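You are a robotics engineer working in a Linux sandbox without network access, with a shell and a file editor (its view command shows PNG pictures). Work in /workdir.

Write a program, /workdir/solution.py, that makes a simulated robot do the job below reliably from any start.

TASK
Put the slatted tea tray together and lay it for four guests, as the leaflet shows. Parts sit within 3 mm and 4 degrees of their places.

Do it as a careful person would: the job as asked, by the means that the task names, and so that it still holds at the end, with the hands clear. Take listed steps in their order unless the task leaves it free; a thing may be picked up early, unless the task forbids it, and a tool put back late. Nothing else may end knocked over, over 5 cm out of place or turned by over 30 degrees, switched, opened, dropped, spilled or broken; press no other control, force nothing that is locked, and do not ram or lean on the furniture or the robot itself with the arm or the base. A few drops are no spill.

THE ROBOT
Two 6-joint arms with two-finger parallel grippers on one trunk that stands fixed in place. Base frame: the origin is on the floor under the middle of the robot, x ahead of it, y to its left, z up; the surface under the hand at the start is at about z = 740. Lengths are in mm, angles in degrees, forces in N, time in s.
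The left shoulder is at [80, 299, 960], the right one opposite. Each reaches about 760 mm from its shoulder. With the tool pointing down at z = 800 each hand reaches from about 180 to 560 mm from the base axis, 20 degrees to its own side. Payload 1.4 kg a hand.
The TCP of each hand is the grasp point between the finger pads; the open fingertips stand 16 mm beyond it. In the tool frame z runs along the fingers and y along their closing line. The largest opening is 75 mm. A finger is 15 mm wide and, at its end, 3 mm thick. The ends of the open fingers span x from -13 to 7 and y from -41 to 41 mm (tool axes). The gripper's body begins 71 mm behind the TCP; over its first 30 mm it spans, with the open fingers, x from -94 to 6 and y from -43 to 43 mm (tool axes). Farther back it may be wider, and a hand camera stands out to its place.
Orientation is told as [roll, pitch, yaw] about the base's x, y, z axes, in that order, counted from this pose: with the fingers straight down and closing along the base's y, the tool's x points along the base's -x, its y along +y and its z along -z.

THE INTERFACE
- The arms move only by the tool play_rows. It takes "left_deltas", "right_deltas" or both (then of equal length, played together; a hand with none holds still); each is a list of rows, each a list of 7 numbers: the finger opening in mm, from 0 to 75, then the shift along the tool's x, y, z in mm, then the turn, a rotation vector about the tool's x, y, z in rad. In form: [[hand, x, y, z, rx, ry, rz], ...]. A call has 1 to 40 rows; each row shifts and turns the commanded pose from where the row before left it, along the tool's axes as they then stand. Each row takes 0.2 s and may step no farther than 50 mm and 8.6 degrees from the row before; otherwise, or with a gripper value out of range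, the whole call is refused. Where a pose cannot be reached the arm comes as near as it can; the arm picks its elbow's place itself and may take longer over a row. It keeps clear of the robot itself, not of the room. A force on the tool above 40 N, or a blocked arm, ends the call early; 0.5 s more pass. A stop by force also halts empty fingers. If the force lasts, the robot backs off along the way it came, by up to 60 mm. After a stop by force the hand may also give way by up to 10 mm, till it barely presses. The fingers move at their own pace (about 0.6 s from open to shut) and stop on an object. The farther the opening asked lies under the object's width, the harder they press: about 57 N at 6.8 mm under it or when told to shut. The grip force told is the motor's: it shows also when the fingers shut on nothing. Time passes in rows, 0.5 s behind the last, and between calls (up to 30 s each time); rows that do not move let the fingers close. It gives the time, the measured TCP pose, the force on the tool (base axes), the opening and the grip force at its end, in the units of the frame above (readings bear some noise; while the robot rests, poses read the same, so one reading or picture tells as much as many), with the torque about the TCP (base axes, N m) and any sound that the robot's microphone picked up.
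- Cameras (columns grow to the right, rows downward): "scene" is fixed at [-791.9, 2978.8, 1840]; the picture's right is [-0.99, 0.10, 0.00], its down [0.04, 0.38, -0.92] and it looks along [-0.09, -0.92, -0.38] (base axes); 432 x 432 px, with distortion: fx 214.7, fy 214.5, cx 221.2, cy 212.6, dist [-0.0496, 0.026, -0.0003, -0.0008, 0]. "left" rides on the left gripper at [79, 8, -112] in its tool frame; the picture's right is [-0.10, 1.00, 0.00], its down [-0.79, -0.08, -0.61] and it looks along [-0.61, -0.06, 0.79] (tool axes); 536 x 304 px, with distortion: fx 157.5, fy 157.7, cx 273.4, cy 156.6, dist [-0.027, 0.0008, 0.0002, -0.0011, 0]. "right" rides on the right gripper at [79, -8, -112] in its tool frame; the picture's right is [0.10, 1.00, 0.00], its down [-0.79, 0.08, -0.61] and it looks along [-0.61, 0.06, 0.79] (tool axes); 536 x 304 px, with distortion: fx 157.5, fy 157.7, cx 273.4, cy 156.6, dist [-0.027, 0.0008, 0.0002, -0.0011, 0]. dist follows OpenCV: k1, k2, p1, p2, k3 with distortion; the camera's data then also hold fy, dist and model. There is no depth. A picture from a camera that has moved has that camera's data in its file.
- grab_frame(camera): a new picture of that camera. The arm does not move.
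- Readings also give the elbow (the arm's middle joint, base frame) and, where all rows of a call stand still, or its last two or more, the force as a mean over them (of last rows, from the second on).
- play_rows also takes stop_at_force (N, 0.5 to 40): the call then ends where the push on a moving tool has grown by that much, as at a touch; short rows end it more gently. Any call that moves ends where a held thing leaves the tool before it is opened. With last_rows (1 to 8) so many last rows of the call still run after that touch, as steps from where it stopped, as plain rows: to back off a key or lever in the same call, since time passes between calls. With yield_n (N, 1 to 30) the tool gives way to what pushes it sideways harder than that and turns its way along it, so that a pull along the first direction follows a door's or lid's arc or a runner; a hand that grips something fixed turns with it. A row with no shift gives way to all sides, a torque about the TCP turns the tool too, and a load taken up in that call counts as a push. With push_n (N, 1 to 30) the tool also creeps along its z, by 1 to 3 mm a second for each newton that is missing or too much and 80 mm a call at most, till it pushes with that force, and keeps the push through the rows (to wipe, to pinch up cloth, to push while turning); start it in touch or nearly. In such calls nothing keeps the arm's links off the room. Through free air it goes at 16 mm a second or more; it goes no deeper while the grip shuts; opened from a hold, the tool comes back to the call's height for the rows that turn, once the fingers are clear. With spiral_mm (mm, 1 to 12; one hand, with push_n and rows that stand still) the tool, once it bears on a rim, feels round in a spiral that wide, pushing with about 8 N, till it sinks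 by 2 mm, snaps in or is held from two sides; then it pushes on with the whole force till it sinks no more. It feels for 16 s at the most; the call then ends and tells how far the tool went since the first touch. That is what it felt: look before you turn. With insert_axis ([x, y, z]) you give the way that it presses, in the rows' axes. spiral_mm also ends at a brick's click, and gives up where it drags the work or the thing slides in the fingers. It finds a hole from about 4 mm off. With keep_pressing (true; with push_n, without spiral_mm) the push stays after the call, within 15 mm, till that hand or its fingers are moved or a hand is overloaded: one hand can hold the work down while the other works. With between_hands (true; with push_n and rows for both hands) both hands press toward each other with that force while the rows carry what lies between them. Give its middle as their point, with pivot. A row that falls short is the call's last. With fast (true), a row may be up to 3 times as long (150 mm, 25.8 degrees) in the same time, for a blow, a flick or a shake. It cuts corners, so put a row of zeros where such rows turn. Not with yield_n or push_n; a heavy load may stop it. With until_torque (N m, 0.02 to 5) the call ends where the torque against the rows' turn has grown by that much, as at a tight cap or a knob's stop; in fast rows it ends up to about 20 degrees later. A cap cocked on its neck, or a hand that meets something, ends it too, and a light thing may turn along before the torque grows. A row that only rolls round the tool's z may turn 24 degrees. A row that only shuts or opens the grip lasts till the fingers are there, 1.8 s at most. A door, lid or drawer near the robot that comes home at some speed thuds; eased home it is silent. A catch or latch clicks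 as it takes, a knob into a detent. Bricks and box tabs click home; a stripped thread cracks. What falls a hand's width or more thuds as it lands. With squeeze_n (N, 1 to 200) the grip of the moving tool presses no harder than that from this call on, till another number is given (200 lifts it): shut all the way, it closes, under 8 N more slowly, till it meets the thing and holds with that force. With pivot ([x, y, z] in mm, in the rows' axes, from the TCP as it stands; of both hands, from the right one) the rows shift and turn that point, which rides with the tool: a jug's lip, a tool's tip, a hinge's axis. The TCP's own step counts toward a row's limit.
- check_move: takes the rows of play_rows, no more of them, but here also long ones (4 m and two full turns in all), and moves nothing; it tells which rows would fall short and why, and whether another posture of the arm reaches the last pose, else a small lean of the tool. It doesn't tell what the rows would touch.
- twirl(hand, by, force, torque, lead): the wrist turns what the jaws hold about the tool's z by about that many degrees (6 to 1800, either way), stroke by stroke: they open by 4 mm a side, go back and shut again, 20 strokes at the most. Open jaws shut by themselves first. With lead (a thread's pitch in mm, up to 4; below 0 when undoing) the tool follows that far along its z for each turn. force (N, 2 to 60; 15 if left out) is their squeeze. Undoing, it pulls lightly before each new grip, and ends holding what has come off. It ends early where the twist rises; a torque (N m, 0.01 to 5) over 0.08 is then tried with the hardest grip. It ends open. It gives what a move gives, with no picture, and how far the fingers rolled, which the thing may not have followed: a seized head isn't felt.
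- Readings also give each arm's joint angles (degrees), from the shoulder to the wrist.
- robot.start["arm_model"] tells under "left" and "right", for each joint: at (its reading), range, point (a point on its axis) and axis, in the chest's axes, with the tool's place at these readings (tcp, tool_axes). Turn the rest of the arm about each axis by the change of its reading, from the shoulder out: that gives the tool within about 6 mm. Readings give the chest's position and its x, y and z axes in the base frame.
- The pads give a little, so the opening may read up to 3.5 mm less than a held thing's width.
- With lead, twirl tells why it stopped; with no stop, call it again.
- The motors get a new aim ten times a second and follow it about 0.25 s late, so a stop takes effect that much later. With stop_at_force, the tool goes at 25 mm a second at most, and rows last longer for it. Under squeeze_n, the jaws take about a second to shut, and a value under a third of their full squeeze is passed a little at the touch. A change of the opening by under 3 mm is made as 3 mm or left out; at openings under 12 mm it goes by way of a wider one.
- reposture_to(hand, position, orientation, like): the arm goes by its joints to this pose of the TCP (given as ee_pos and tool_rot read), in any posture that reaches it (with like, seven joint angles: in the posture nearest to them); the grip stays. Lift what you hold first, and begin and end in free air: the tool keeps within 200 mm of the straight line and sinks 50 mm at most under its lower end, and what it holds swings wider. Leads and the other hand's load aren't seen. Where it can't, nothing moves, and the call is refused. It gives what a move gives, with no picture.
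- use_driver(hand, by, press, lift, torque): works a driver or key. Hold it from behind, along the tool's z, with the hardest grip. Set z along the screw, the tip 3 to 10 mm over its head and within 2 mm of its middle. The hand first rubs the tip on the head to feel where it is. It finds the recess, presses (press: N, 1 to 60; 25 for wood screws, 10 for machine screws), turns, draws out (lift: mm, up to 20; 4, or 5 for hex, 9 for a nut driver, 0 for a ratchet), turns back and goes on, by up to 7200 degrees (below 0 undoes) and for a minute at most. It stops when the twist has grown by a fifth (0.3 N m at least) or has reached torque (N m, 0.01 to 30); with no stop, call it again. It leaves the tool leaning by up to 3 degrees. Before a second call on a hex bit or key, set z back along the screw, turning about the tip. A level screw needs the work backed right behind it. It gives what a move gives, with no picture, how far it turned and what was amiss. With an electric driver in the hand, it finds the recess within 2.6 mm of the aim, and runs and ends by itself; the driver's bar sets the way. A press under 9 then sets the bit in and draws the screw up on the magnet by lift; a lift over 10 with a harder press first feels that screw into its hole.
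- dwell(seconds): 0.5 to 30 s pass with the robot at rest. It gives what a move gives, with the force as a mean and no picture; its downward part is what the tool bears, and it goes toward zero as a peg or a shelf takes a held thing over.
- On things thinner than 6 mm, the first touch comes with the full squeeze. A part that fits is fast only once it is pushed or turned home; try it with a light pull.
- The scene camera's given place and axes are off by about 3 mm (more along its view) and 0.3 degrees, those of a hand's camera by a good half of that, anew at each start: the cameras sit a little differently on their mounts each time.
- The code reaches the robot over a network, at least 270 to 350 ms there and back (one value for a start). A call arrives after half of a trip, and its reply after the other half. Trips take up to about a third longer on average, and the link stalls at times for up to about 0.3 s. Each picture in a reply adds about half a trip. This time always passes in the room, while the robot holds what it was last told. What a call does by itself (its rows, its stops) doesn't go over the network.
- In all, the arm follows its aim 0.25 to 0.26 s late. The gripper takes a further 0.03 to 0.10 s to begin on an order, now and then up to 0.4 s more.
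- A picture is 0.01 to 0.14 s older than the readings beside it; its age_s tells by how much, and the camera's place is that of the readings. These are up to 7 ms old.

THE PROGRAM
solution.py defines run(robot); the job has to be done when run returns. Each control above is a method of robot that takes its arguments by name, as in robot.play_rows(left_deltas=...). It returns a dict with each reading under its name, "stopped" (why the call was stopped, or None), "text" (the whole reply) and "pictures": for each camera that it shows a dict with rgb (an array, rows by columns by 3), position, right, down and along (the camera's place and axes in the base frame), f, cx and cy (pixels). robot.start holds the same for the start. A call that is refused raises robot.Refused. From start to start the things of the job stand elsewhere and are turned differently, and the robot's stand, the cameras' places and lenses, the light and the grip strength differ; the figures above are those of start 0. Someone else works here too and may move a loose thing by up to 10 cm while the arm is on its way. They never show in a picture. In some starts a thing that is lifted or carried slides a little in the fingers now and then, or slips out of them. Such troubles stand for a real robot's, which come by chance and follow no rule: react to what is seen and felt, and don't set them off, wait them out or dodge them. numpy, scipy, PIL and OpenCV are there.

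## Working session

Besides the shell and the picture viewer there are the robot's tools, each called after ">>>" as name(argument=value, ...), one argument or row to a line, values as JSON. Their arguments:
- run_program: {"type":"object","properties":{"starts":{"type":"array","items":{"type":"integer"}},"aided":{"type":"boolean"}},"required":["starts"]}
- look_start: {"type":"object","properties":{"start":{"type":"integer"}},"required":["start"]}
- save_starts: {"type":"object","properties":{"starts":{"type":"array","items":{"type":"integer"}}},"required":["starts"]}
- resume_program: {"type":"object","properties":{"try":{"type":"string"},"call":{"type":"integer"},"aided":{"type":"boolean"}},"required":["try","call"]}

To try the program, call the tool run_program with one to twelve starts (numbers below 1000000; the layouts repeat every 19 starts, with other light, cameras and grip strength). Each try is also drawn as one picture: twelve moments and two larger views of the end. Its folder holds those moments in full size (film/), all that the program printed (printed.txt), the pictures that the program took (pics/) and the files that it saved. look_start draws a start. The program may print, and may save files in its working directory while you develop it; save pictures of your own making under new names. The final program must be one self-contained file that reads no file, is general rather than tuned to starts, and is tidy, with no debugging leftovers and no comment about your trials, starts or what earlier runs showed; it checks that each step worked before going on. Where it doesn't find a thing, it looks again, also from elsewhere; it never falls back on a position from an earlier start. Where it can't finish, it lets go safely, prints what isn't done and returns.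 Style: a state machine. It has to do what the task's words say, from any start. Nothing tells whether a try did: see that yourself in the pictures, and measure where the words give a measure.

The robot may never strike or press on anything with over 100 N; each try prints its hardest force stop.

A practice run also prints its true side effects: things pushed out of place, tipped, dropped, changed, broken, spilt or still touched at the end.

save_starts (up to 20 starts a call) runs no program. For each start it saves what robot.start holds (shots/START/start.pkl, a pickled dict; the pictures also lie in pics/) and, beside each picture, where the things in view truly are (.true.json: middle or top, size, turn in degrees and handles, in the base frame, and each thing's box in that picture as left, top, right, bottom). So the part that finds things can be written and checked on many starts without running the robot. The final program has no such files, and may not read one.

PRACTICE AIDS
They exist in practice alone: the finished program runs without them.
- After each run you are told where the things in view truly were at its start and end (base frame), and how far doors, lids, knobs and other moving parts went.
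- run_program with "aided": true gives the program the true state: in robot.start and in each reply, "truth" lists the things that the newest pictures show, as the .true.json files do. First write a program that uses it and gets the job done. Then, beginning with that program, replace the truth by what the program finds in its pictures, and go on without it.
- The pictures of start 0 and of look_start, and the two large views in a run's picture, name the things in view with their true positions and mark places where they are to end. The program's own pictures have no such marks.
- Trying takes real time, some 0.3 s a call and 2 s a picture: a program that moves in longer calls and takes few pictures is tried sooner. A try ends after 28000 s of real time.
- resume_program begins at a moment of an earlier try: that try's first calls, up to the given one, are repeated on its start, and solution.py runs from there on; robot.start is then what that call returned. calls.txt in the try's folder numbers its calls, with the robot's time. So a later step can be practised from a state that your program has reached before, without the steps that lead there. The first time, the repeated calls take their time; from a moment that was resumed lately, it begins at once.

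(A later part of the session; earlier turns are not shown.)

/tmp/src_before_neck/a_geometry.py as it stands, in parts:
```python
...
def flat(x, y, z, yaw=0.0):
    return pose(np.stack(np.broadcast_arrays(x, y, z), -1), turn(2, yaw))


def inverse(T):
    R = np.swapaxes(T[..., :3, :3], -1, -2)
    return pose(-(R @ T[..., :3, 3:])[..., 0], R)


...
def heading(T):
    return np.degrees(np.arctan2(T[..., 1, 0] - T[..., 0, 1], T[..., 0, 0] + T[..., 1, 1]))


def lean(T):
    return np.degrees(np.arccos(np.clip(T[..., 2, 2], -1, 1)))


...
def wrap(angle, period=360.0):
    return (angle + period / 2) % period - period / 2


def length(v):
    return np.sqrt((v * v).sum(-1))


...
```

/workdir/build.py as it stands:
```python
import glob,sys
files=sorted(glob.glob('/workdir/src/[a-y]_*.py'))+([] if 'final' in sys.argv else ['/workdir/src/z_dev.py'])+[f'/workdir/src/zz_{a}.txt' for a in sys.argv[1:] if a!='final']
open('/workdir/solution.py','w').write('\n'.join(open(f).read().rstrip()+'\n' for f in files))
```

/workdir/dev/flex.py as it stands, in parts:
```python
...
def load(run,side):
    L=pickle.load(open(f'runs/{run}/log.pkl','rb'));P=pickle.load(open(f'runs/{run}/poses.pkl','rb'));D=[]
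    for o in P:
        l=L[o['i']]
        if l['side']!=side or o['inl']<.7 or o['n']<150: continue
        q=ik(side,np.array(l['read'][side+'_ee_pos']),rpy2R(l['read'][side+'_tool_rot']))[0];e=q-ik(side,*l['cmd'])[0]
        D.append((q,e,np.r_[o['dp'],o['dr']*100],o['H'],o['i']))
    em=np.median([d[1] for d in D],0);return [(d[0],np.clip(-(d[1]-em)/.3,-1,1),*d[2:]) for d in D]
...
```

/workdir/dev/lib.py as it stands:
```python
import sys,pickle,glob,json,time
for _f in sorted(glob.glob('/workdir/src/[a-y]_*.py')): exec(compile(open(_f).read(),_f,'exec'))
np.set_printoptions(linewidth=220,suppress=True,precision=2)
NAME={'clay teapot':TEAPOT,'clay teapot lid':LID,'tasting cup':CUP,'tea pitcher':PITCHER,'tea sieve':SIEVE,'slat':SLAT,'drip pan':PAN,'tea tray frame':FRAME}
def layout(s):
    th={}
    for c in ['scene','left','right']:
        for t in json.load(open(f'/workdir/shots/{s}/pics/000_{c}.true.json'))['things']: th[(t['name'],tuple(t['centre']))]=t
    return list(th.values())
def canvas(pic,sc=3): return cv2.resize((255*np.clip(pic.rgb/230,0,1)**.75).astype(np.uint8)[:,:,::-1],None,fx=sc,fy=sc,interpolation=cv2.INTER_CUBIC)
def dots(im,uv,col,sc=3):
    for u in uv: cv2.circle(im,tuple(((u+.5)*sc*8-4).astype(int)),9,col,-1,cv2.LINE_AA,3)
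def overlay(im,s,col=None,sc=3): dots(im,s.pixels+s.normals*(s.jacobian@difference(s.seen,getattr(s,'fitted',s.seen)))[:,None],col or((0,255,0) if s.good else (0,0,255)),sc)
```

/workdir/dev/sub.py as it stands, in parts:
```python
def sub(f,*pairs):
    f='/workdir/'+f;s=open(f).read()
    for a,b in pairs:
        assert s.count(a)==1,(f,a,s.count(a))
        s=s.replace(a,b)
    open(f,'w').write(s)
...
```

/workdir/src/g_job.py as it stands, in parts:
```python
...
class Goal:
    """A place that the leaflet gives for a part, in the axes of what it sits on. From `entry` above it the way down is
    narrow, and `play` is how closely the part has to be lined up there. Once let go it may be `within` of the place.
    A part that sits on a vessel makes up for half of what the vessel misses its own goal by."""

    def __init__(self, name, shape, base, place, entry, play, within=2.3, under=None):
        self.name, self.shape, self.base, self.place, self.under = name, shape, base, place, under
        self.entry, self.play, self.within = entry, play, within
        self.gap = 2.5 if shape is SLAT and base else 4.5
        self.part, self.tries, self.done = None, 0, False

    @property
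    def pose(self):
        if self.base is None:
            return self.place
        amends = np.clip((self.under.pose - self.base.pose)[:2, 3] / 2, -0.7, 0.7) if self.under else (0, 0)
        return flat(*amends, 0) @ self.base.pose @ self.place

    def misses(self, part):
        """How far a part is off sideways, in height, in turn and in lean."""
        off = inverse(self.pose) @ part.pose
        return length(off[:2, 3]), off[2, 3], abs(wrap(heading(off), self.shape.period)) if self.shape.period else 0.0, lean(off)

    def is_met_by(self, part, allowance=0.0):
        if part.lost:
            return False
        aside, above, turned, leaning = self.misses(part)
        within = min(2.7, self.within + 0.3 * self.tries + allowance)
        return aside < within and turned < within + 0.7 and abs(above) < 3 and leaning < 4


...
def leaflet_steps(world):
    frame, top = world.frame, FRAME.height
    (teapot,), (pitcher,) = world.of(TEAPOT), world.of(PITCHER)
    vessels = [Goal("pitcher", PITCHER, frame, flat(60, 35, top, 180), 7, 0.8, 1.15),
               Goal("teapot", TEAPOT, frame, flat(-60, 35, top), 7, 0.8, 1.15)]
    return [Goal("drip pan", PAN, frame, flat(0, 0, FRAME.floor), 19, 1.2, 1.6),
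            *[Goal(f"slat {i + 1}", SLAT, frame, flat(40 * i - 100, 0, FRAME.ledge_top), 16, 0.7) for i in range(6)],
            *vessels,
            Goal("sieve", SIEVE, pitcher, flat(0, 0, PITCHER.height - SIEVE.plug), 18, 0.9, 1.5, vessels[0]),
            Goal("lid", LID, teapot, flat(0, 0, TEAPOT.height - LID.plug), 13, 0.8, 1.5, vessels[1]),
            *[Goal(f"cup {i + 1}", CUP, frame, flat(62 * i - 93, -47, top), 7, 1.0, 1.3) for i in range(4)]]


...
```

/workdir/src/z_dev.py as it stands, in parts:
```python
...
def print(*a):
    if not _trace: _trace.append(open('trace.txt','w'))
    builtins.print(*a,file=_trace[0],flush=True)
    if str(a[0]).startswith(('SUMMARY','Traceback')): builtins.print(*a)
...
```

View /workdir/runs/029_start116/film.png

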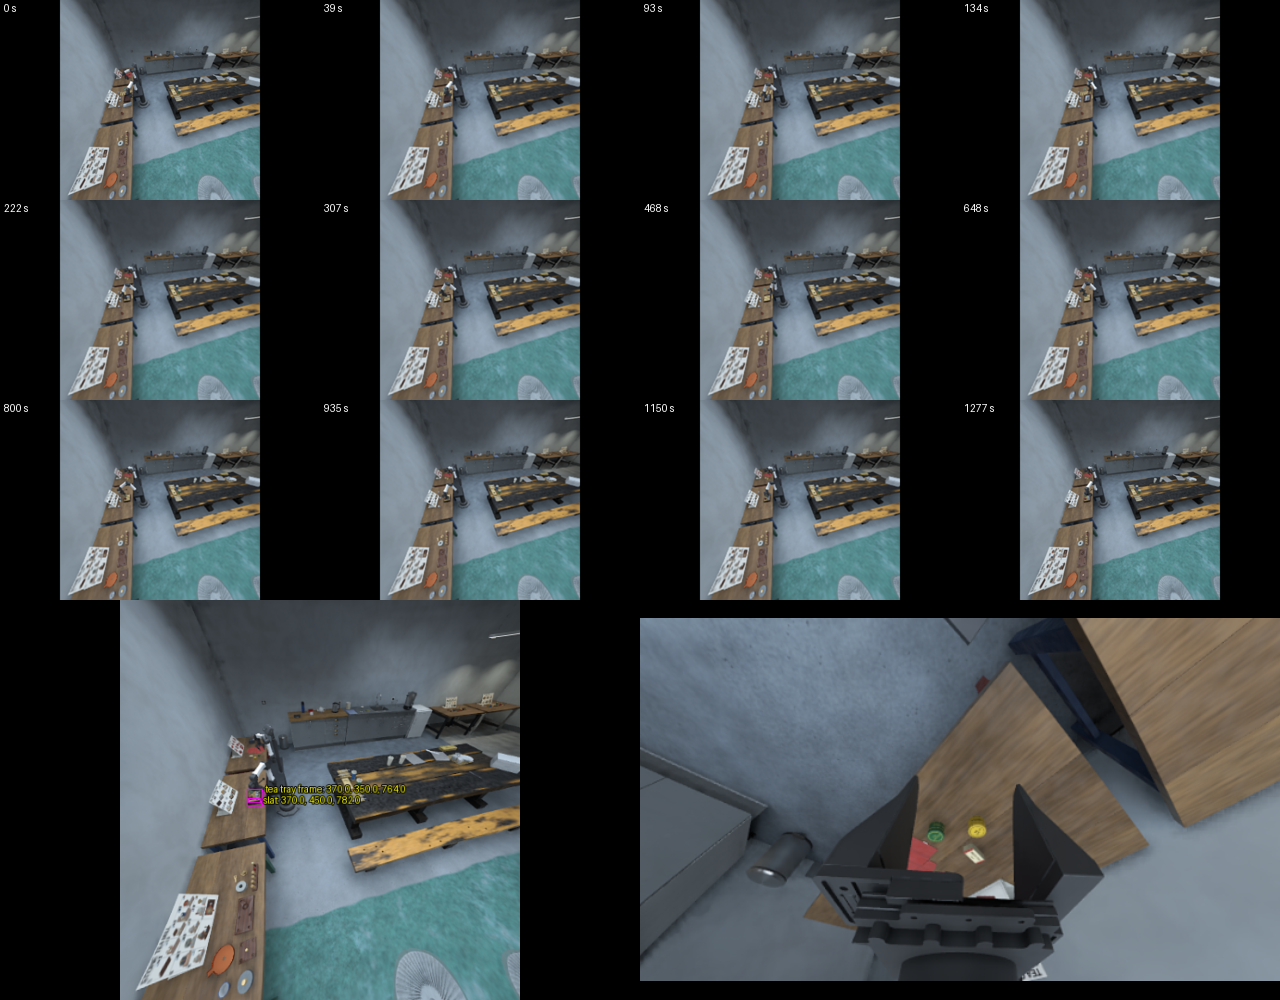

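```bash
cd /workdir; cp solution.py dev/final_042.py; cp -r src /tmp/src_042; cat dev/sub.py; cat dev/fin.py; cat dev/dist.py; cat dev/chk.py; cat dev/tr.sh; sed -n 185,256p src/b_shapes.py
```

```text
def sub(f,*pairs):
    f='/workdir/'+f;s=open(f).read()
    for a,b in pairs:
        assert s.count(a)==1,(f,a,s.count(a))
        s=s.replace(a,b)
    open(f,'w').write(s)
def between(f,a,b,new):
    f='/workdir/'+f;s=open(f).read();assert s.count(a)==1,(a,s.count(a));i=s.index(a);j=s.index(b,i+1) if b else len(s);open(f,'w').write(s[:i]+new+s[j:])
# worst true errors at the end of aided runs, from the last truth of each part
import sys,os
from runlib import *
for name in sorted(os.listdir('/workdir/runs')):
    if not name.startswith(tuple(sys.argv[1:])) or not os.path.exists(f'/workdir/runs/{name}/log.pkl'): continue
    L=pickle.load(open(f'/workdir/runs/{name}/log.pkl','rb'));ts=[l['truth'] for l in L['looks'] if l['state']=='inspect' and l['truth']][-2:]
    if not ts: print(name,'no inspect');continue
    T={(t['name'],*np.round(np.array(t['centre'][:2])/15)):t for tt in ts for t in tt if t['name'] in NAME};F=[t for t in T.values() if t['name']=='tea tray frame'][0];B=inverse(flat(*F['centre'][:2],0,F['yaw']));w={}
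    G={PAN:[(0,0,760,0)],SLAT:[(x,0,782,0) for x in range(-100,101,40)],TEAPOT:[(-59,35,816,0)],PITCHER:[(60,35,821,180)],LID:[(-60,35,851,0)],SIEVE:[(60,35,853,0)],CUP:[(x,-47,804,0) for x in (-93,-31,31,93)]}
    for t in T.values():
        sh=NAME[t['name']]
        if sh is FRAME: continue
        p=apply(B,np.array([t['centre']]))[0];g=min(G[sh],key=lambda g:length(p-g[:3]));w[sh.name]=np.maximum(w.get(sh.name,0),(length(p-g[:3]),abs(wrap(t['yaw']-F['yaw']-g[3],sh.period)) if sh.period else 0,t['tilt']))
    print(name,' '.join(f"{k[-7:]} {v[0]:.1f}"+(f'/{v[1]:.0f}' if v[1] else '')+(f' TILT{v[2]}' if v[2]>1 else '')+('!!' if v[0]>2.7 or v[1]>3 else '') for k,v in w.items()))
# signed true errors in the frame's axes, averaged over all looks after the part was done
import sys,os
from runlib import *
G={PAN:[(0,0,760)],SLAT:[(x,0,782) for x in range(-100,101,40)],TEAPOT:[(-59,35,816)],PITCHER:[(60,35,821)],LID:[(-60,35,851)],SIEVE:[(60,35,853)],CUP:[(x,-47,804) for x in (-93,-31,31,93)]}
E={}
for name in sorted(os.listdir('/workdir/runs')):
    if not name.startswith(tuple(sys.argv[1:])) or not os.path.exists(f'/workdir/runs/{name}/log.pkl'): continue
    L=pickle.load(open(f'/workdir/runs/{name}/log.pkl','rb'));ls=[l for l in L['looks'] if l['state']=='inspect' and l['truth']][-2:]
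    if not ls: continue
    T={(t['name'],*np.round(np.array(t['centre'][:2])/15)):t for l in ls for t in l['truth'] if t['name'] in NAME};F=[t for t in T.values() if t['name']=='tea tray frame'][0]
    if abs(F['yaw']+90)>5: continue
    B=inverse(flat(*F['centre'][:2],0,F['yaw']));P=ls[-1]['parts'];Fe=P[0][1]
    for t in T.values():
        sh=NAME[t['name']]
        if sh is FRAME: continue
        p=apply(B,np.array([t['centre']]))[0];g=min(G[sh],key=lambda g:length(p-g))
        e=min([(inverse(Fe)@U)[:2,3]+((1,0) if sh is TEAPOT else 0) for n,U,_,_ in P if n==sh.name],key=lambda e:length(e-g[:2]))
        E.setdefault(sh.name+(str(g[0]) if sh is CUP else ''),[]).append(np.r_[(p-g)[:2],e-g[:2]])
np.set_printoptions(precision=2,suppress=True)
for k,a in sorted(E.items()):
    a=np.array(a);d=a[:,:2]-a[:,2:];print(f'{k:9s}',len(a),'true mean',a[:,:2].mean(0),'sd',a[:,:2].std(0),'| est mean',a[:,2:].mean(0),'sd',a[:,2:].std(0),'| diff mean',d.mean(0),'sd',d.std(0),'max',length(a[:,:2]).max().round(1))
import re,glob,sys,numpy as np
E={}
for d in sorted(sum((glob.glob(f'/workdir/runs/{p}*') for p in sys.argv[1:]),[])):
    goal=state=None;res={}
    for l in open(d+'/trace.txt'):
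        m=re.match(r' *(\d+)s (\w+) (.*)',l)
        if m:
            state=m[2]
            if state=='reach': goal=m[3].split(' left')[0].split(' right')[0]
            continue
        m=re.search(r'(\d+) [lr] see.*est \[([^]]*)\] yaw (\S+).*TRUE \[([^]]*)\] yaw (\S+)',l)
        if m and state=='check': res[goal]=[np.array(m[i].split(),float)[:2] for i in(2,4)]
    for g,(e,t) in res.items(): E.setdefault(g.split()[0],[]).append(np.r_[e,t])
    if '159' in d: print({g:(e,t) for g,(e,t) in res.items() if g in('lid','sieve','pitcher','teapot')})
for g,a in E.items():
    a=np.array(a);n=np.linalg.norm;print(g,len(a),'est rms %.2f max %.1f'%(np.sqrt((a[:,:2]**2).sum(1).mean()),n(a[:,:2],axis=1).max()),'true rms %.2f max %.1f'%(np.sqrt((a[:,2:]**2).sum(1).mean()),n(a[:,2:],axis=1).max()),'err mean',(a[:,2:]-a[:,:2]).mean(0).round(2),'sd',(a[:,2:]-a[:,:2]).std(0).round(2))
#!/bin/bash
# tr.sh RUN... : only the troubled steps
cd /workdir; for r in "$@"; do echo "== $r"; python3 dev/st.py $r | tail -n +2 | sed 's/!The tray is laid.!//' | grep -E '!|put_aside|confirm|search|lean [1-9][0-9]' | sed -E "s/ to \(('[a-z 0-9]*'), array[^|]*/ to \1/; s/TEXT [0-9]* //g; s/!carry: practice drop!//; s/!\['heard: thud'\]!//; s/!SUMMARY.*//; s/\['stopped in row [0-9]+ \([a-z ]*\): ([a-z ]*)[^!]*/\1/g; s/share [0-9.]* //; s/\.[0-9]+//g" | cut -c1-330; done


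class Teapot(Shape):
    name, half, height, waist, period, contrast = "teapot", (59, 29), 57, 27, 360, CLAY
    body = Lathe((17, 0), (24, 6), (27.7, 13), (28.8, 20), (28, 30), (23.7, 43), (19.8, 53), (19.5, 57))
    spout = resample([(25.8, 0, 22), (36, 0, 25), (43.1, 0, 33.9), (47.3, 0, 45.4), (54.2, 0, 54.6)], 3.5)
    handle = resample([(-22.7, 0, 42.8), (-34, 0, 47.5), (-46, 0, 45.7), (-52, 0, 35), (-48.5, 0, 25), (-40.2, 0, 17.6),
                       (-27.5, 0, 15)], 3.5)
    bars = ((spout, np.linspace(6.5, 3.2, len(spout[0]))), (handle, np.full(len(handle[0]), 3.2)))
    mouth, rests = loop(17.9, 56.4, 28), (0, 72, 94, 110, 180)

    def distance(self, P):
        d = self.body.distance(P)
        for (points, _), thickness in self.bars:
            d = np.minimum(d, (length(P[..., None, :] - points[::2]) - thickness[::2]).min(-1))
        return d

    def outline(self, eye, up):
        bars = [tube(curve, thickness, eye, side, CLAY) for curve, thickness in self.bars for side in (-1, 1)]
        border = self.flanks(np.vstack([self.body.outline(eye, CLAY), outer_edge(self.mouth, 1.3, eye, CLAY), *bars]), eye)
        return np.vstack([border, tube(self.mouth, 1.3, eye, -1, (0.7, 0, 0))]) if self.opens_to(eye) else border


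class Pitcher(Shape):
    name, half, height, waist, period, contrast = "pitcher", (32, 28), 66, 36, 360, GREEN
    body = Lathe((19, 0), (22.4, 6), (26.6, 14), (28.1, 22), (26.9, 34), (25.5, 48), (24.6, 57), (25.5, 66))
    mouth, rests = loop(lambda angle: 24.3 + 6.1 * np.exp(-(angle / 17) ** 2), 66.3, 56), (0, 94, 180)

    def distance(self, P):
        return np.minimum(self.body.distance(P), length(P - (27, 0, 62)) - 4)

    def outline(self, eye, up):
        inner = tube(self.mouth, 1.5, eye, -1, BRIGHT)
        return np.vstack([self.flanks(self.body.outline(eye, GREEN), eye), self.rim(self.mouth, 1.2, eye),
                          inner[(inner[:, POINT][:, :2] @ unit(eye[:2]) > -5) & self.opens_to(eye)]])


class Sieve(Shape):
    name, half, height, waist, contrast, covers, plug = "sieve", (29, 29), 26, 25, STEEL, Pitcher, 14
    body = Lathe((16, 0), (19, 13.5), (27.5, 14.5), (29, 26))
    mouth, rests = loop(28.6, 26.3, 44), (0, 50, 180)

    def distance(self, P):
        return self.body.distance(P)

    def outline(self, eye, up):
        mouth = outer_edge(self.mouth, 0.7, eye, STEEL)
        return mouth if eye[2] > 0 else self.flanks(np.vstack([mouth, self.body.outline(eye, STEEL)]), eye)


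class Lid(Shape):
    name, half, height, waist, contrast, covers, plug = "lid", (21, 21), 29, 11, CLAY, Teapot, 8
    body = Lathe((15.5, 0), (15.5, 8), (21, 8.2), (21, 10.5), (5, 17), (4.5, 18), (6, 21), (6, 26), (4, 29))
    brim, dome, rests = loop(19.9, 8.8, 36), loop(12, 14, 12)[0], (0, 130)

    def distance(self, P):
        return self.body.distance(P)

    def outline(self, eye, up):
        if not self.opens_to(eye):
            return self.flanks(np.vstack([outer_edge(self.brim, 1.2, eye, CLAY), self.body.outline(eye, CLAY)]), eye)
        ray = unit(eye - (0, 0, 23))
        across = unit(np.cross(UP, ray))
        angle = np.radians(np.linspace(-60, 60, 7))[:, None]
        outward = np.cos(angle) * np.cross(across, ray) + np.sin(angle) * across
        return np.vstack([tube(self.brim, 1.2, eye, 1, CLAY), edges((0, 0, 23) + 7 * outward, np.cross(ray, outward), outward, DARK)])


class Cup(Shape):
    name, half, height, waist, contrast, count = "cup", (24, 24), 32, 23, STEEL, 4
    body = Lathe((12.5, 0), (12.5, 3), (16.9, 6), (21, 12), (21.4, 20), (22.7, 27), (24.2, 32))
    mouth, rests = loop(23.1, 32.2, 36), (0, 55, 80, 180)
```

```bash
cd /workdir/dev; python3 dist.py 03 041 02; cd ..; python3 dev/chk.py 02 03 041 2>/dev/null
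```

```text
cup-31    108 true mean [-0.08 -0.16] sd [0.83 0.72] | est mean [ 0.04 -0.33] sd [0.73 0.64] | diff mean [-0.12  0.17] sd [0.51 0.43] max 2.2
cup-93    108 true mean [ 0.12 -0.38] sd [0.75 0.65] | est mean [ 0.15 -0.47] sd [0.69 0.64] | diff mean [-0.03  0.09] sd [0.54 0.44] max 2.2
cup31     108 true mean [-0.16 -0.08] sd [0.9  0.75] | est mean [-0.24 -0.35] sd [0.73 0.65] | diff mean [0.08 0.27] sd [0.48 0.44] max 3.2
cup93     108 true mean [0.07 0.31] sd [0.98 0.88] | est mean [-0.29  0.1 ] sd [0.79 0.66] | diff mean [0.36 0.21] sd [0.5  0.41] max 2.8
drip pan  108 true mean [-0.17 -0.29] sd [0.88 0.97] | est mean [-0.32 -0.06] sd [0.71 0.82] | diff mean [ 0.15 -0.22] sd [0.52 0.4 ] max 3.0
lid       108 true mean [-0.2  -0.21] sd [0.94 1.16] | est mean [-0.02 -0.56] sd [0.93 1.09] | diff mean [-0.18  0.34] sd [0.43 0.45] max 3.2
pitcher   108 true mean [0.42 0.09] sd [1.06 0.91] | est mean [0.35 0.17] sd [1.03 0.86] | diff mean [ 0.07 -0.08] sd [0.48 0.4 ] max 7.6
sieve     108 true mean [0.47 0.17] sd [1.15 1.17] | est mean [0.46 0.15] sd [1.09 1.19] | diff mean [0.01 0.02] sd [0.55 0.41] max 6.7
slat      648 true mean [-0.22  0.06] sd [0.57 0.75] | est mean [-0.22  0.06] sd [2.73 0.6 ] | diff mean [0.   0.01] sd [2.77 0.4 ] max 2.0
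teapot    108 true mean [-0.11  0.  ] sd [0.85 0.85] | est mean [-0.04 -0.13] sd [0.73 0.8 ] | diff mean [-0.07  0.13] sd [0.43 0.38] max 2.2
```

```bash
cd /workdir/dev; python3 fin.py 02 03 041 | grep -E '!!|TILT|no inspect' | cut -c1-200
```

```text
020_start18 no inspect
020_start3 no inspect
020_start4 rip pan 0.0 slat 1.0 teapot 0.0/1 lid 1.4 pitcher 3.0!! sieve 3.2!! cup 2.0
020_start7 no inspect
020_start8 no inspect
020_start9 no inspect
023_start1 rip pan 1.0 slat 1.4 teapot 1.0 lid 1.0 pitcher 2.2/2 sieve 3.6!! cup 2.0
023_start10 rip pan 2.2 slat 1.4 teapot 2.2 lid 2.8!! pitcher 1.4/1 sieve 2.8!! cup 2.2
023_start12 no inspect
023_start13 rip pan 1.0 slat 1.4 teapot 0.0 lid 0.0 pitcher 1.4/2 sieve 2.8!! cup 2.2
023_start15 rip pan 3.0!! slat 1.4 teapot 2.0/1 lid 3.2!! pitcher 1.4/1 sieve 2.8!! cup 1.0
023_start3 rip pan 3.0!! slat 1.6 teapot 1.7/2 lid 3.4!! pitcher 0.1/2 sieve 0.1 cup 1.9
023_start7 no inspect
023_start8 no inspect
024_start0 rip pan 1.0 slat 1.4 teapot 2.0/1 lid 3.0!! pitcher 1.4/1 sieve 1.4 cup 1.4
024_start2 no inspect
024_start3 no inspect
024_start8 rip pan 1.4 slat 2.0 teapot 1.4/1 lid 1.0 pitcher 2.2 sieve 3.2!! cup 2.2
025_start1 rip pan 2.0 slat 1.4 TILT180.0 teapot 1.0 lid 1.4 pitcher 1.4 sieve 0.0 cup 2.2
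025_start13 rip pan 2.0 slat 1.4 TILT180.0 teapot 2.2 lid 3.2!! pitcher 1.0 sieve 2.0 cup 2.2
025_start16 no inspect
025_start3 rip pan 4.0!! slat 1.2 teapot 1.5 lid 2.5 pitcher 0.9 sieve 1.1 cup 1.2
025_start4 rip pan 1.0 slat 1.4 TILT180.0 teapot 1.0 lid 2.0 pitcher 1.4 sieve 1.4 cup 2.0
025_start5 no inspect
026_start0 rip pan 1.0 slat 1.4 teapot 1.4 lid 0.0 pitcher 7.6!! sieve 6.7!! cup 2.0
026_start10 rip pan 1.4 slat 1.0 teapot 1.0/1 lid 1.4 pitcher 2.8!! sieve 3.0!! cup 1.4
026_start16 no inspect
026_start6 rip pan 1.4 slat 1.4 teapot 1.0 lid 1.0 pitcher 2.2/2 sieve 3.6!! cup 1.0
028_start113 no inspect
028_start116 rip pan 1.0 slat 1.4 teapot 1.0 lid 1.4 pitcher 1.4 sieve 1.4 cup 3.2!!
028_start123 rip pan 2.8!! slat 1.4 teapot 2.2 lid 2.2 pitcher 1.0 sieve 2.2 cup 2.2
029_start113 no inspect
029_start116 rip pan 1.4 slat 1.0 teapot 1.4 lid 2.0 pitcher 1.0/26!! sieve 1.0 cup 2.2
029_start138 no inspect
030_start159 rip pan 1.0 slat 1.4/1 teapot 1.0/2 lid 3.0!! pitcher 2.0/2 sieve 3.0!! cup 1.4
030_start161 no inspect
031_start174 rip pan 3.0!! slat 1.7 teapot 0.5/1 lid 1.1 pitcher 2.5/1 sieve 3.0!! cup 2.1
031_start189 rip pan 2.0 slat 1.0 teapot 2.2 lid 3.2!! pitcher 0.0 sieve 0.0 cup 1.4
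032_start194 rip pan 2.0 slat 1.0 teapot 1.4 lid 0.0 pitcher 1.0 sieve 1.4 cup 2.8!!
033_start204 no inspect
034_start214 no inspect
034_start215 no inspect
034_start216 no inspect
034_start217 no inspect
034_start218 no inspect
034_start219 no inspect
035_start220 no inspect
035_start221 no inspect
035_start222 no inspect
035_start223 no inspect
035_start224 no inspect
035_start225 no inspect
035_start226 no inspect
035_start227 no inspect
039_start204 no inspect
041_start231 rip pan 1.0 slat 1.7 teapot 1.5 lid 2.9!! pitcher 1.4/1 sieve 0.7 cup 1.8
```

```bash
cd /workdir; for r in 031_start174 032_start194; do echo == $r; awk '/reach drip pan/,/reach slat 1/' runs/$r/trace.txt | cut -c1-170 | tail -12; done; cd dev; python3 - <<'E'
from runlib import *
for name in ('031_start174','032_start194','028_start123'):
    L=pickle.load(open(f'/workdir/runs/{name}/log.pkl','rb'));last=None
    for l in L['looks']:
        T={t['name']:t for t in l['truth'] or []}
        if 'drip pan' in T and 'tea tray frame' in T:
            k=(T['drip pan']['centre'],T['drip pan']['yaw'],T['tea tray frame']['centre'],T['tea tray frame']['yaw'])
            if k!=last and abs(k[0][2]-760)<1.5: print(name,l['n'],l['state'],k)
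            last=k
E
```

```text
== 031_start174
    105 l see  8F P1.00   inhand [ 2.7 -0.4  2.5  0.   0.7 -0.1]
    107 l see  4  P0.62   est [ 4.8 -0.9 48.7] yaw -0.3 lean 1.0 TRUE [ 4.2  1.4 45.7] yaw 0.0 tilt 1 inhand [ 2.6 -0.3  2.4 -0.3  0.6 -0.3]
   168s set_down 
    109 l see  4  P0.98   est [ 3.1 -1.6 38.6] yaw -0.3 lean 0.4 TRUE [ 2.1  2.1 35.7] yaw 0.0 tilt 0 inhand [ 2.6 -0.3  2.4 -0.2  0.7 -0.3]
    112 l see  4  P0.93   est [ 1.4 -0.4 43.1] yaw -0.3 lean 0.3 TRUE [ 0.   2.8 40.7] yaw 0.0 tilt 0 inhand [ 2.6 -0.3  2.4 -0.3  0.6 -0.3]
    114 l see  5F P1.00   est [-0.4 -0.9 17.2] yaw 0.2 lean 1.0 TRUE [-1.4  1.4 14.7] yaw 0.0 tilt 1 inhand [ 2.7 -0.3  2.4 -0.2  0.7 -0.3]
    117 l see  5F P1.00   est [-0.5  0.  18.7] yaw 0.1 lean 0.2 TRUE [-2.1  2.1 15.7] yaw 0.0 tilt 0 inhand [ 2.7 -0.3  2.4 -0.1  0.7 -0.2]
    119 l see  5F P1.00   est [-1.  -0.1  2.3] yaw 0.1 lean 0.4 TRUE [-2.1  2.1  0.7] yaw 0.0 tilt 0 inhand [ 2.7 -0.3  2.4  0.2  0.8 -0.2]
   188s check width 15.8
    123 l see  6F P1.00   est [-1.7 -1.1  0.1] yaw 0.1 lean 0.0 TRUE [-2.1  2.1 -0.3] yaw 0.0 tilt 0 M[466.   12.9 760.6] L0 T[477.0, 21.0, 760.0] 45.0 0
    125 l see  6F P1.00   est [-0.8 -1.   0.2] yaw -0.0 lean 0.0 TRUE [-2.1  2.1 -0.3] yaw 0.0 tilt 0 M[465.6  12.4 760.6] L0 T[477.0, 21.0, 760.0] 45.0 0
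   192s reach slat 1 left fam 0 at [ 223.8 -201.8  740. ] lean 0 tilt 10 to ('slat 1', array([538. ,  80.2]))
== 032_start194
    67s set_down 
     34 l see  5F P1.00   est [ 0.9 -0.1 41.8] yaw 0.0 lean 0.1 TRUE [ 2.  -1.  41.7] yaw 0.0 tilt 0 inhand [ 0.6 -0.1  1.2 -0.   0.1 -0. ]
     36 l see  5F P1.00   est [ 1.5 -0.2 18.6] yaw -0.1 lean 0.3 TRUE [ 2.  -1.  17.7] yaw 0.0 tilt 0 inhand [ 0.6 -0.1  1.3  0.   0.3  0. ]
     39 l see  5F P1.00   est [-1.   1.1 18.9] yaw -0.0 lean 0.5 TRUE [ 0.   1.  18.7] yaw 0.0 tilt 0 inhand [ 0.6 -0.1  1.4  0.   0.3  0. ]
     42 l see  5F P1.00   est [-0.9 -0.7 19.9] yaw 0.1 lean 0.3 TRUE [ 0.  -1.  19.7] yaw 0.0 tilt 0 inhand [ 0.7 -0.1  1.4  0.   0.3  0. ]
     45 l see  5F P1.00   est [-0.2 -1.2 17.8] yaw 0.1 lean 0.3 TRUE [ 0.  -2.  16.7] yaw 0.0 tilt 0 inhand [ 0.7 -0.1  1.4  0.1  0.3  0. ]
     48 l see  5F P1.00   est [-0.   0.5 19.4] yaw -0.0 lean 0.3 TRUE [ 1.   0.  18.7] yaw 0.0 tilt 1 inhand [ 0.7 -0.1  1.4  0.   0.3  0. ]
     50 l see  5F P1.00   est [0.3 0.1 1. ] yaw 0.1 lean 0.4 TRUE [ 1.   0.  -0.3] yaw 0.0 tilt 0 inhand [ 0.7 -0.1  1.4  0.2  0.6  0.1]
    94s check width 14.7
     54 l see  5F P1.00   est [0.4 0.1 0. ] yaw 0.1 lean 0.0 TRUE [ 1.   0.  -0.3] yaw 0.0 tilt 0 M[316.  400.9 760.4] L0 T[320.0, 399.0, 760.0] 90.0 0
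     56 l see  5F P1.00   est [0.4 0.1 0. ] yaw 0.0 lean 0.0 TRUE [ 1.   0.  -0.3] yaw 0.0 tilt 0 M[316.  400.9 760.4] L0 T[320.0, 399.0, 760.0] 90.0 0
    99s reach slat 1 left fam 0 at [291.6 151.3 740. ] lean 0 tilt 0 to ('slat 1', array([316.2, 501.3]))
031_start174 76 set_aside ([640.0, 209.0, 761.0], -28.0, [474.0, 21.0, 764.0], -135.0)
031_start174 119 set_down ([477.0, 21.0, 761.0], 45.0, [474.0, 21.0, 764.0], -135.0)
031_start174 123 check ([477.0, 21.0, 760.0], 45.0, [474.0, 21.0, 764.0], -135.0)
031_start174 222 check ([478.0, 22.0, 760.0], 45.0, [475.0, 22.0, 764.0], -135.0)
032_start194 50 set_down ([320.0, 399.0, 760.0], 90.0, [320.0, 400.0, 764.0], -90.0)
032_start194 86 check ([320.0, 400.0, 760.0], 90.0, [320.0, 402.0, 764.0], -90.0)
032_start194 269 check ([319.0, 400.0, 760.0], 90.0, [320.0, 402.0, 764.0], -90.0)
032_start194 361 check ([320.0, 400.0, 760.0], 90.0, [320.0, 402.0, 764.0], -90.0)
028_start123 44 set_down ([422.0, 351.0, 761.0], 90.0, [420.0, 350.0, 764.0], -90.0)
028_start123 48 check ([422.0, 352.0, 760.0], 90.0, [420.0, 350.0, 764.0], -90.0)
```

```bash
cd /workdir; for r in 025_start3 031_start174 032_start194 041_start231; do echo $r $(grep -c refit_frame runs/$r/solution.py) $(grep -c "for spin in (-70, 70)" runs/$r/solution.py); done; ls runs | grep -E '^03[12]' | tr '\n' ' '; for r in $(ls runs | grep -E '^0(3[0-9]|41)'); do n=${r##*start}; if [ $((n % 19)) = 3 ]; then echo == $r; awk '/reach drip pan/,/reach slat 1/' runs/$r/trace.txt | cut -c1-150 | tail -7; fi; done
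```

```text
025_start3 0 1
031_start174 0 1
032_start194 2 1
041_start231 2 1
031_start161 031_start172 031_start173 031_start174 031_start175 031_start177 031_start179 031_start181 031_start183 031_start185 031_start187 031_start189 032_start159 032_start174 032_start187 032_start189 032_start190 032_start191 032_start192 032_start193 032_start194 032_start195 032_start196 032_start197 == 030_start117
     91 l see  6F P1.00   est [-1.7 -1.9 16.3] yaw 0.0 lean 0.9 TRUE [-2.1 -2.1 15.7] yaw 0.0 tilt 0 inhand [ 0.1 -0.1  3.2 -0.1  0.5  0.2]
     94 l see  6F P1.00   est [-0.7  0.2 20.9] yaw 0.1 lean 0.3 TRUE [-0.7 -0.7 19.7] yaw 0.0 tilt 1 inhand [ 0.1 -0.1  3.2 -0.1  0.6  0.2]
     96 l see  6F P1.00   est [-0.5 -1.3  1.3] yaw -0.1 lean 0.4 TRUE [-0.7 -2.1 -0.3] yaw 0.0 tilt 0 inhand [ 0.2 -0.1  3.2 -0.1  1.   0.2]
   155s check width 15.7
    100 l see  5F P1.00   est [-0.7 -1.2  0. ] yaw -0.3 lean 0.0 TRUE [-0.7 -2.1 -0.3] yaw 0.0 tilt 0 M[464.4  13.2 760.8] L0 T[473.0, 23.0, 760.0] 45
    102 l see  5F P1.00   est [-1.  -1.1  0. ] yaw -0.3 lean 0.1 TRUE [-0.7 -2.1 -0.3] yaw 0.0 tilt 0 M[464.6  13.2 760.8] L0 T[473.0, 23.0, 760.0] 45
   159s reach slat 1 left fam 0 at [ 223.9 -201.5  740.1] lean 0 tilt 10 to ('slat 1', array([536.8,  81.1]))
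== 031_start174
    114 l see  5F P1.00   est [-0.4 -0.9 17.2] yaw 0.2 lean 1.0 TRUE [-1.4  1.4 14.7] yaw 0.0 tilt 1 inhand [ 2.7 -0.3  2.4 -0.2  0.7 -0.3]
    117 l see  5F P1.00   est [-0.5  0.  18.7] yaw 0.1 lean 0.2 TRUE [-2.1  2.1 15.7] yaw 0.0 tilt 0 inhand [ 2.7 -0.3  2.4 -0.1  0.7 -0.2]
    119 l see  5F P1.00   est [-1.  -0.1  2.3] yaw 0.1 lean 0.4 TRUE [-2.1  2.1  0.7] yaw 0.0 tilt 0 inhand [ 2.7 -0.3  2.4  0.2  0.8 -0.2]
   188s check width 15.8
    123 l see  6F P1.00   est [-1.7 -1.1  0.1] yaw 0.1 lean 0.0 TRUE [-2.1  2.1 -0.3] yaw 0.0 tilt 0 M[466.   12.9 760.6] L0 T[477.0, 21.0, 760.0] 45.
    125 l see  6F P1.00   est [-0.8 -1.   0.2] yaw -0.0 lean 0.0 TRUE [-2.1  2.1 -0.3] yaw 0.0 tilt 0 M[465.6  12.4 760.6] L0 T[477.0, 21.0, 760.0] 45
   192s reach slat 1 left fam 0 at [ 223.8 -201.8  740. ] lean 0 tilt 10 to ('slat 1', array([538. ,  80.2]))
== 032_start174
    144 l see  7F P1.00   est [-1.9  1.7 18.8] yaw 0.0 lean 0.2 TRUE [-2.1  0.7 17.7] yaw 0.0 tilt 1 inhand [-0.5 -0.4  1.  -0.1  0.4 -0.2]
    147 l see  7F P1.00   est [-0.3 -1.1 17.8] yaw 0.0 lean 0.2 TRUE [-1.4 -1.4 16.7] yaw 0.0 tilt 0 inhand [-0.4 -0.4  1.  -0.1  0.4 -0.2]
    149 l see  7F P1.00   est [-0.6 -0.7  1.6] yaw 0.0 lean 0.0 TRUE [-1.4 -1.4  0.7] yaw 0.0 tilt 0 inhand [-0.4 -0.3  1.  -0.2  0.4 -0.2]
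   240s check width 15.6
    153 l see  6F P1.00   est [-0.5 -0.8  0. ] yaw -0.0 lean 0.0 TRUE [-1.4 -1.4 -0.3] yaw 0.0 tilt 0 M[464.9  11.3 760.5] L0 T[474.0, 23.0, 760.0] -1
    155 l see  8F P1.00   est [-0.7 -0.8  0. ] yaw -0.0 lean 0.0 TRUE [-1.4 -1.4 -0.3] yaw 0.0 tilt 0 M[465.1  11.4 760.5] L0 T[474.0, 23.0, 760.0] -1
   244s reach slat 1 left fam 0 at [ 224.  -202.6  740. ] lean 0 tilt 10 to ('slat 1', array([537.4,  79.6]))
== 032_start193
    157 l see  6F P1.00   est [ 2.2 -3.2 11.1] yaw -0.1 lean 0.9 TRUE [ 2.8 -2.8  9.7] yaw 0.0 tilt 1 inhand [ 0.8 -0.4  3.9 -0.3  0.5  0. ]
    160 l see  6F P1.00   est [-0.6  4.6 25.1] yaw -0.1 lean 1.2 TRUE [ 0.   4.2 23.7] yaw 0.0 tilt 1 inhand [ 0.8 -0.4  3.9 -0.3  0.5  0. ]
    162 l see  6F P1.00   est [-0.8  0.8  2.1] yaw 0.0 lean 0.2 TRUE [0.  0.  0.7] yaw 0.0 tilt 0 inhand [ 0.8 -0.5  3.9 -0.3  0.6  0. ]
   228s check width 15.6
    166 l see  5F P1.00   est [-0.8  0.9  0. ] yaw -0.1 lean 0.0 TRUE [ 0.   0.  -0.3] yaw 0.0 tilt 0 M[465.3  10.4 760.6] L0 T[474.0, 21.0, 760.0] 45
    168 l see  5F P1.00   est [-0.7  0.9  0.1] yaw -0.1 lean 0.0 TRUE [ 0.   0.  -0.3] yaw 0.0 tilt 0 M[465.3  10.3 760.7] L0 T[474.0, 21.0, 760.0] 45
   231s reach slat 1 left fam 0 at [ 223.8 -202.5  740. ] lean 0 tilt 10 to ('slat 1', array([536.2,  79.8]))
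== 041_start231
    133 l see  6F P1.00   est [ 0.4  0.6 44. ] yaw -0.1 lean 0.0 TRUE [ 0.   1.4 42.7] yaw 0.0 tilt 0 inhand [ 0.4 -0.   3.6  0.1  0.1 -0.2]
    135 l see  6F P1.00   est [ 0.2  0.1 19.3] yaw -0.1 lean 0.2 TRUE [ 0.7  0.7 18.7] yaw 0.0 tilt 0 inhand [ 0.4 -0.   3.7  0.1  0.2 -0.2]
    137 l see  5F P1.00   est [-0.6  0.4  0.9] yaw -0.0 lean 0.4 TRUE [-0.7  0.7 -0.3] yaw 0.0 tilt 0 inhand [ 0.4 -0.1  3.7  0.2  0.3 -0.2]
   218s check width 15.6
    141 l see  5F P1.00   est [-0.2  0.4  0. ] yaw -0.1 lean 0.0 TRUE [-0.7  0.7 -0.3] yaw 0.0 tilt 0 M[464.9  11.2 760.5] L0 T[474.0, 22.0, 760.0] 45
    143 l see  5F P1.00   est [-0.5  0.5  0.1] yaw -0.2 lean 0.0 TRUE [-0.7  0.7 -0.3] yaw 0.0 tilt 0 M[465.   11.2 760.6] L0 T[474.0, 22.0, 760.0] 45
   222s reach slat 1 left fam 0 at [ 224.1 -202.8  740. ] lean 0 tilt 10 to ('slat 1', array([536.4,  80.6]))
```

```bash
cd /workdir; cat > /tmp/e.py <<'E'
import sys; sys.path.insert(0,'/workdir/dev')
from sub import *
sub('src/g_job.py',
('''    A part that sits on a vessel makes up for half of what the vessel misses its own goal by."""
''','''    A part that sits on a vessel belongs both on that vessel's axis and on the axis that the vessel should have had."""
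'''),
('''    @property
    def pose(self):
        if self.base is None:
            return self.place
        amends = np.clip((self.under.pose - self.base.pose)[:2, 3] / 2, -0.7, 0.7) if self.under else (0, 0)
        return flat(*amends, 0) @ self.base.pose @ self.place
''','''    @property
    def amends(self):
        """The shift from the one axis halfway to the other, as far as the vessel's mouth allows."""
        return np.clip((self.under.pose - self.base.pose)[:2, 3] / 2, -0.9, 0.9) if self.under else np.zeros(2)

    @property
    def pose(self):
        return self.place if self.base is None else flat(*self.amends, 0) @ self.base.pose @ self.place
'''),
('''        off = inverse(self.pose) @ part.pose
        return length(off[:2, 3]), off[2, 3], abs(wrap(heading(off), self.shape.period)) if self.shape.period else 0.0, lean(off)
''','''        off = inverse(self.pose) @ part.pose
        aside = max(length(off[:2, 3] + side * self.amends @ self.pose[:2, :2]) for side in (-1, 1))
        return aside, off[2, 3], abs(wrap(heading(off), self.shape.period)) if self.shape.period else 0.0, lean(off)
'''),
('min(2.7, self.within','min(2.5, self.within'),
('18, 0.9, 1.5, vessels[0]','18, 0.9, 1.8, vessels[0]'),
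('13, 0.8, 1.5, vessels[1]','13, 0.8, 1.8, vessels[1]'),
)
E
python3 /tmp/e.py && python3 build.py && sed -n 1,42p src/g_job.py
```

```text
# --------------------------------------------------------------------------------------------------------------- job

PATIENCE = 450


class Goal:
    """A place that the leaflet gives for a part, in the axes of what it sits on. From `entry` above it the way down is
    narrow, and `play` is how closely the part has to be lined up there. Once let go it may be `within` of the place.
    A part that sits on a vessel belongs both on that vessel's axis and on the axis that the vessel should have had."""

    def __init__(self, name, shape, base, place, entry, play, within=2.3, under=None):
        self.name, self.shape, self.base, self.place, self.under = name, shape, base, place, under
        self.entry, self.play, self.within = entry, play, within
        self.gap = 2.5 if shape is SLAT and base else 4.5
        self.part, self.tries, self.done = None, 0, False

    @property
    def amends(self):
        """The shift from the one axis halfway to the other, as far as the vessel's mouth allows."""
        return np.clip((self.under.pose - self.base.pose)[:2, 3] / 2, -0.9, 0.9) if self.under else np.zeros(2)

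    @property
    def pose(self):
        return self.place if self.base is None else flat(*self.amends, 0) @ self.base.pose @ self.place

    def misses(self, part):
        """How far a part is off sideways, in height, in turn and in lean."""
        off = inverse(self.pose) @ part.pose
        aside = max(length(off[:2, 3] + side * self.amends @ self.pose[:2, :2]) for side in (-1, 1))
        return aside, off[2, 3], abs(wrap(heading(off), self.shape.period)) if self.shape.period else 0.0, lean(off)

    def is_met_by(self, part, allowance=0.0):
        if part.lost:
            return False
        aside, above, turned, leaning = self.misses(part)
        within = min(2.5, self.within + 0.3 * self.tries + allowance)
        return aside < within and turned < within + 0.7 and abs(above) < 3 and leaning < 4


def on_table(shape, spot):
    return Goal("table", shape, None, spot, 8, 3.0)
```

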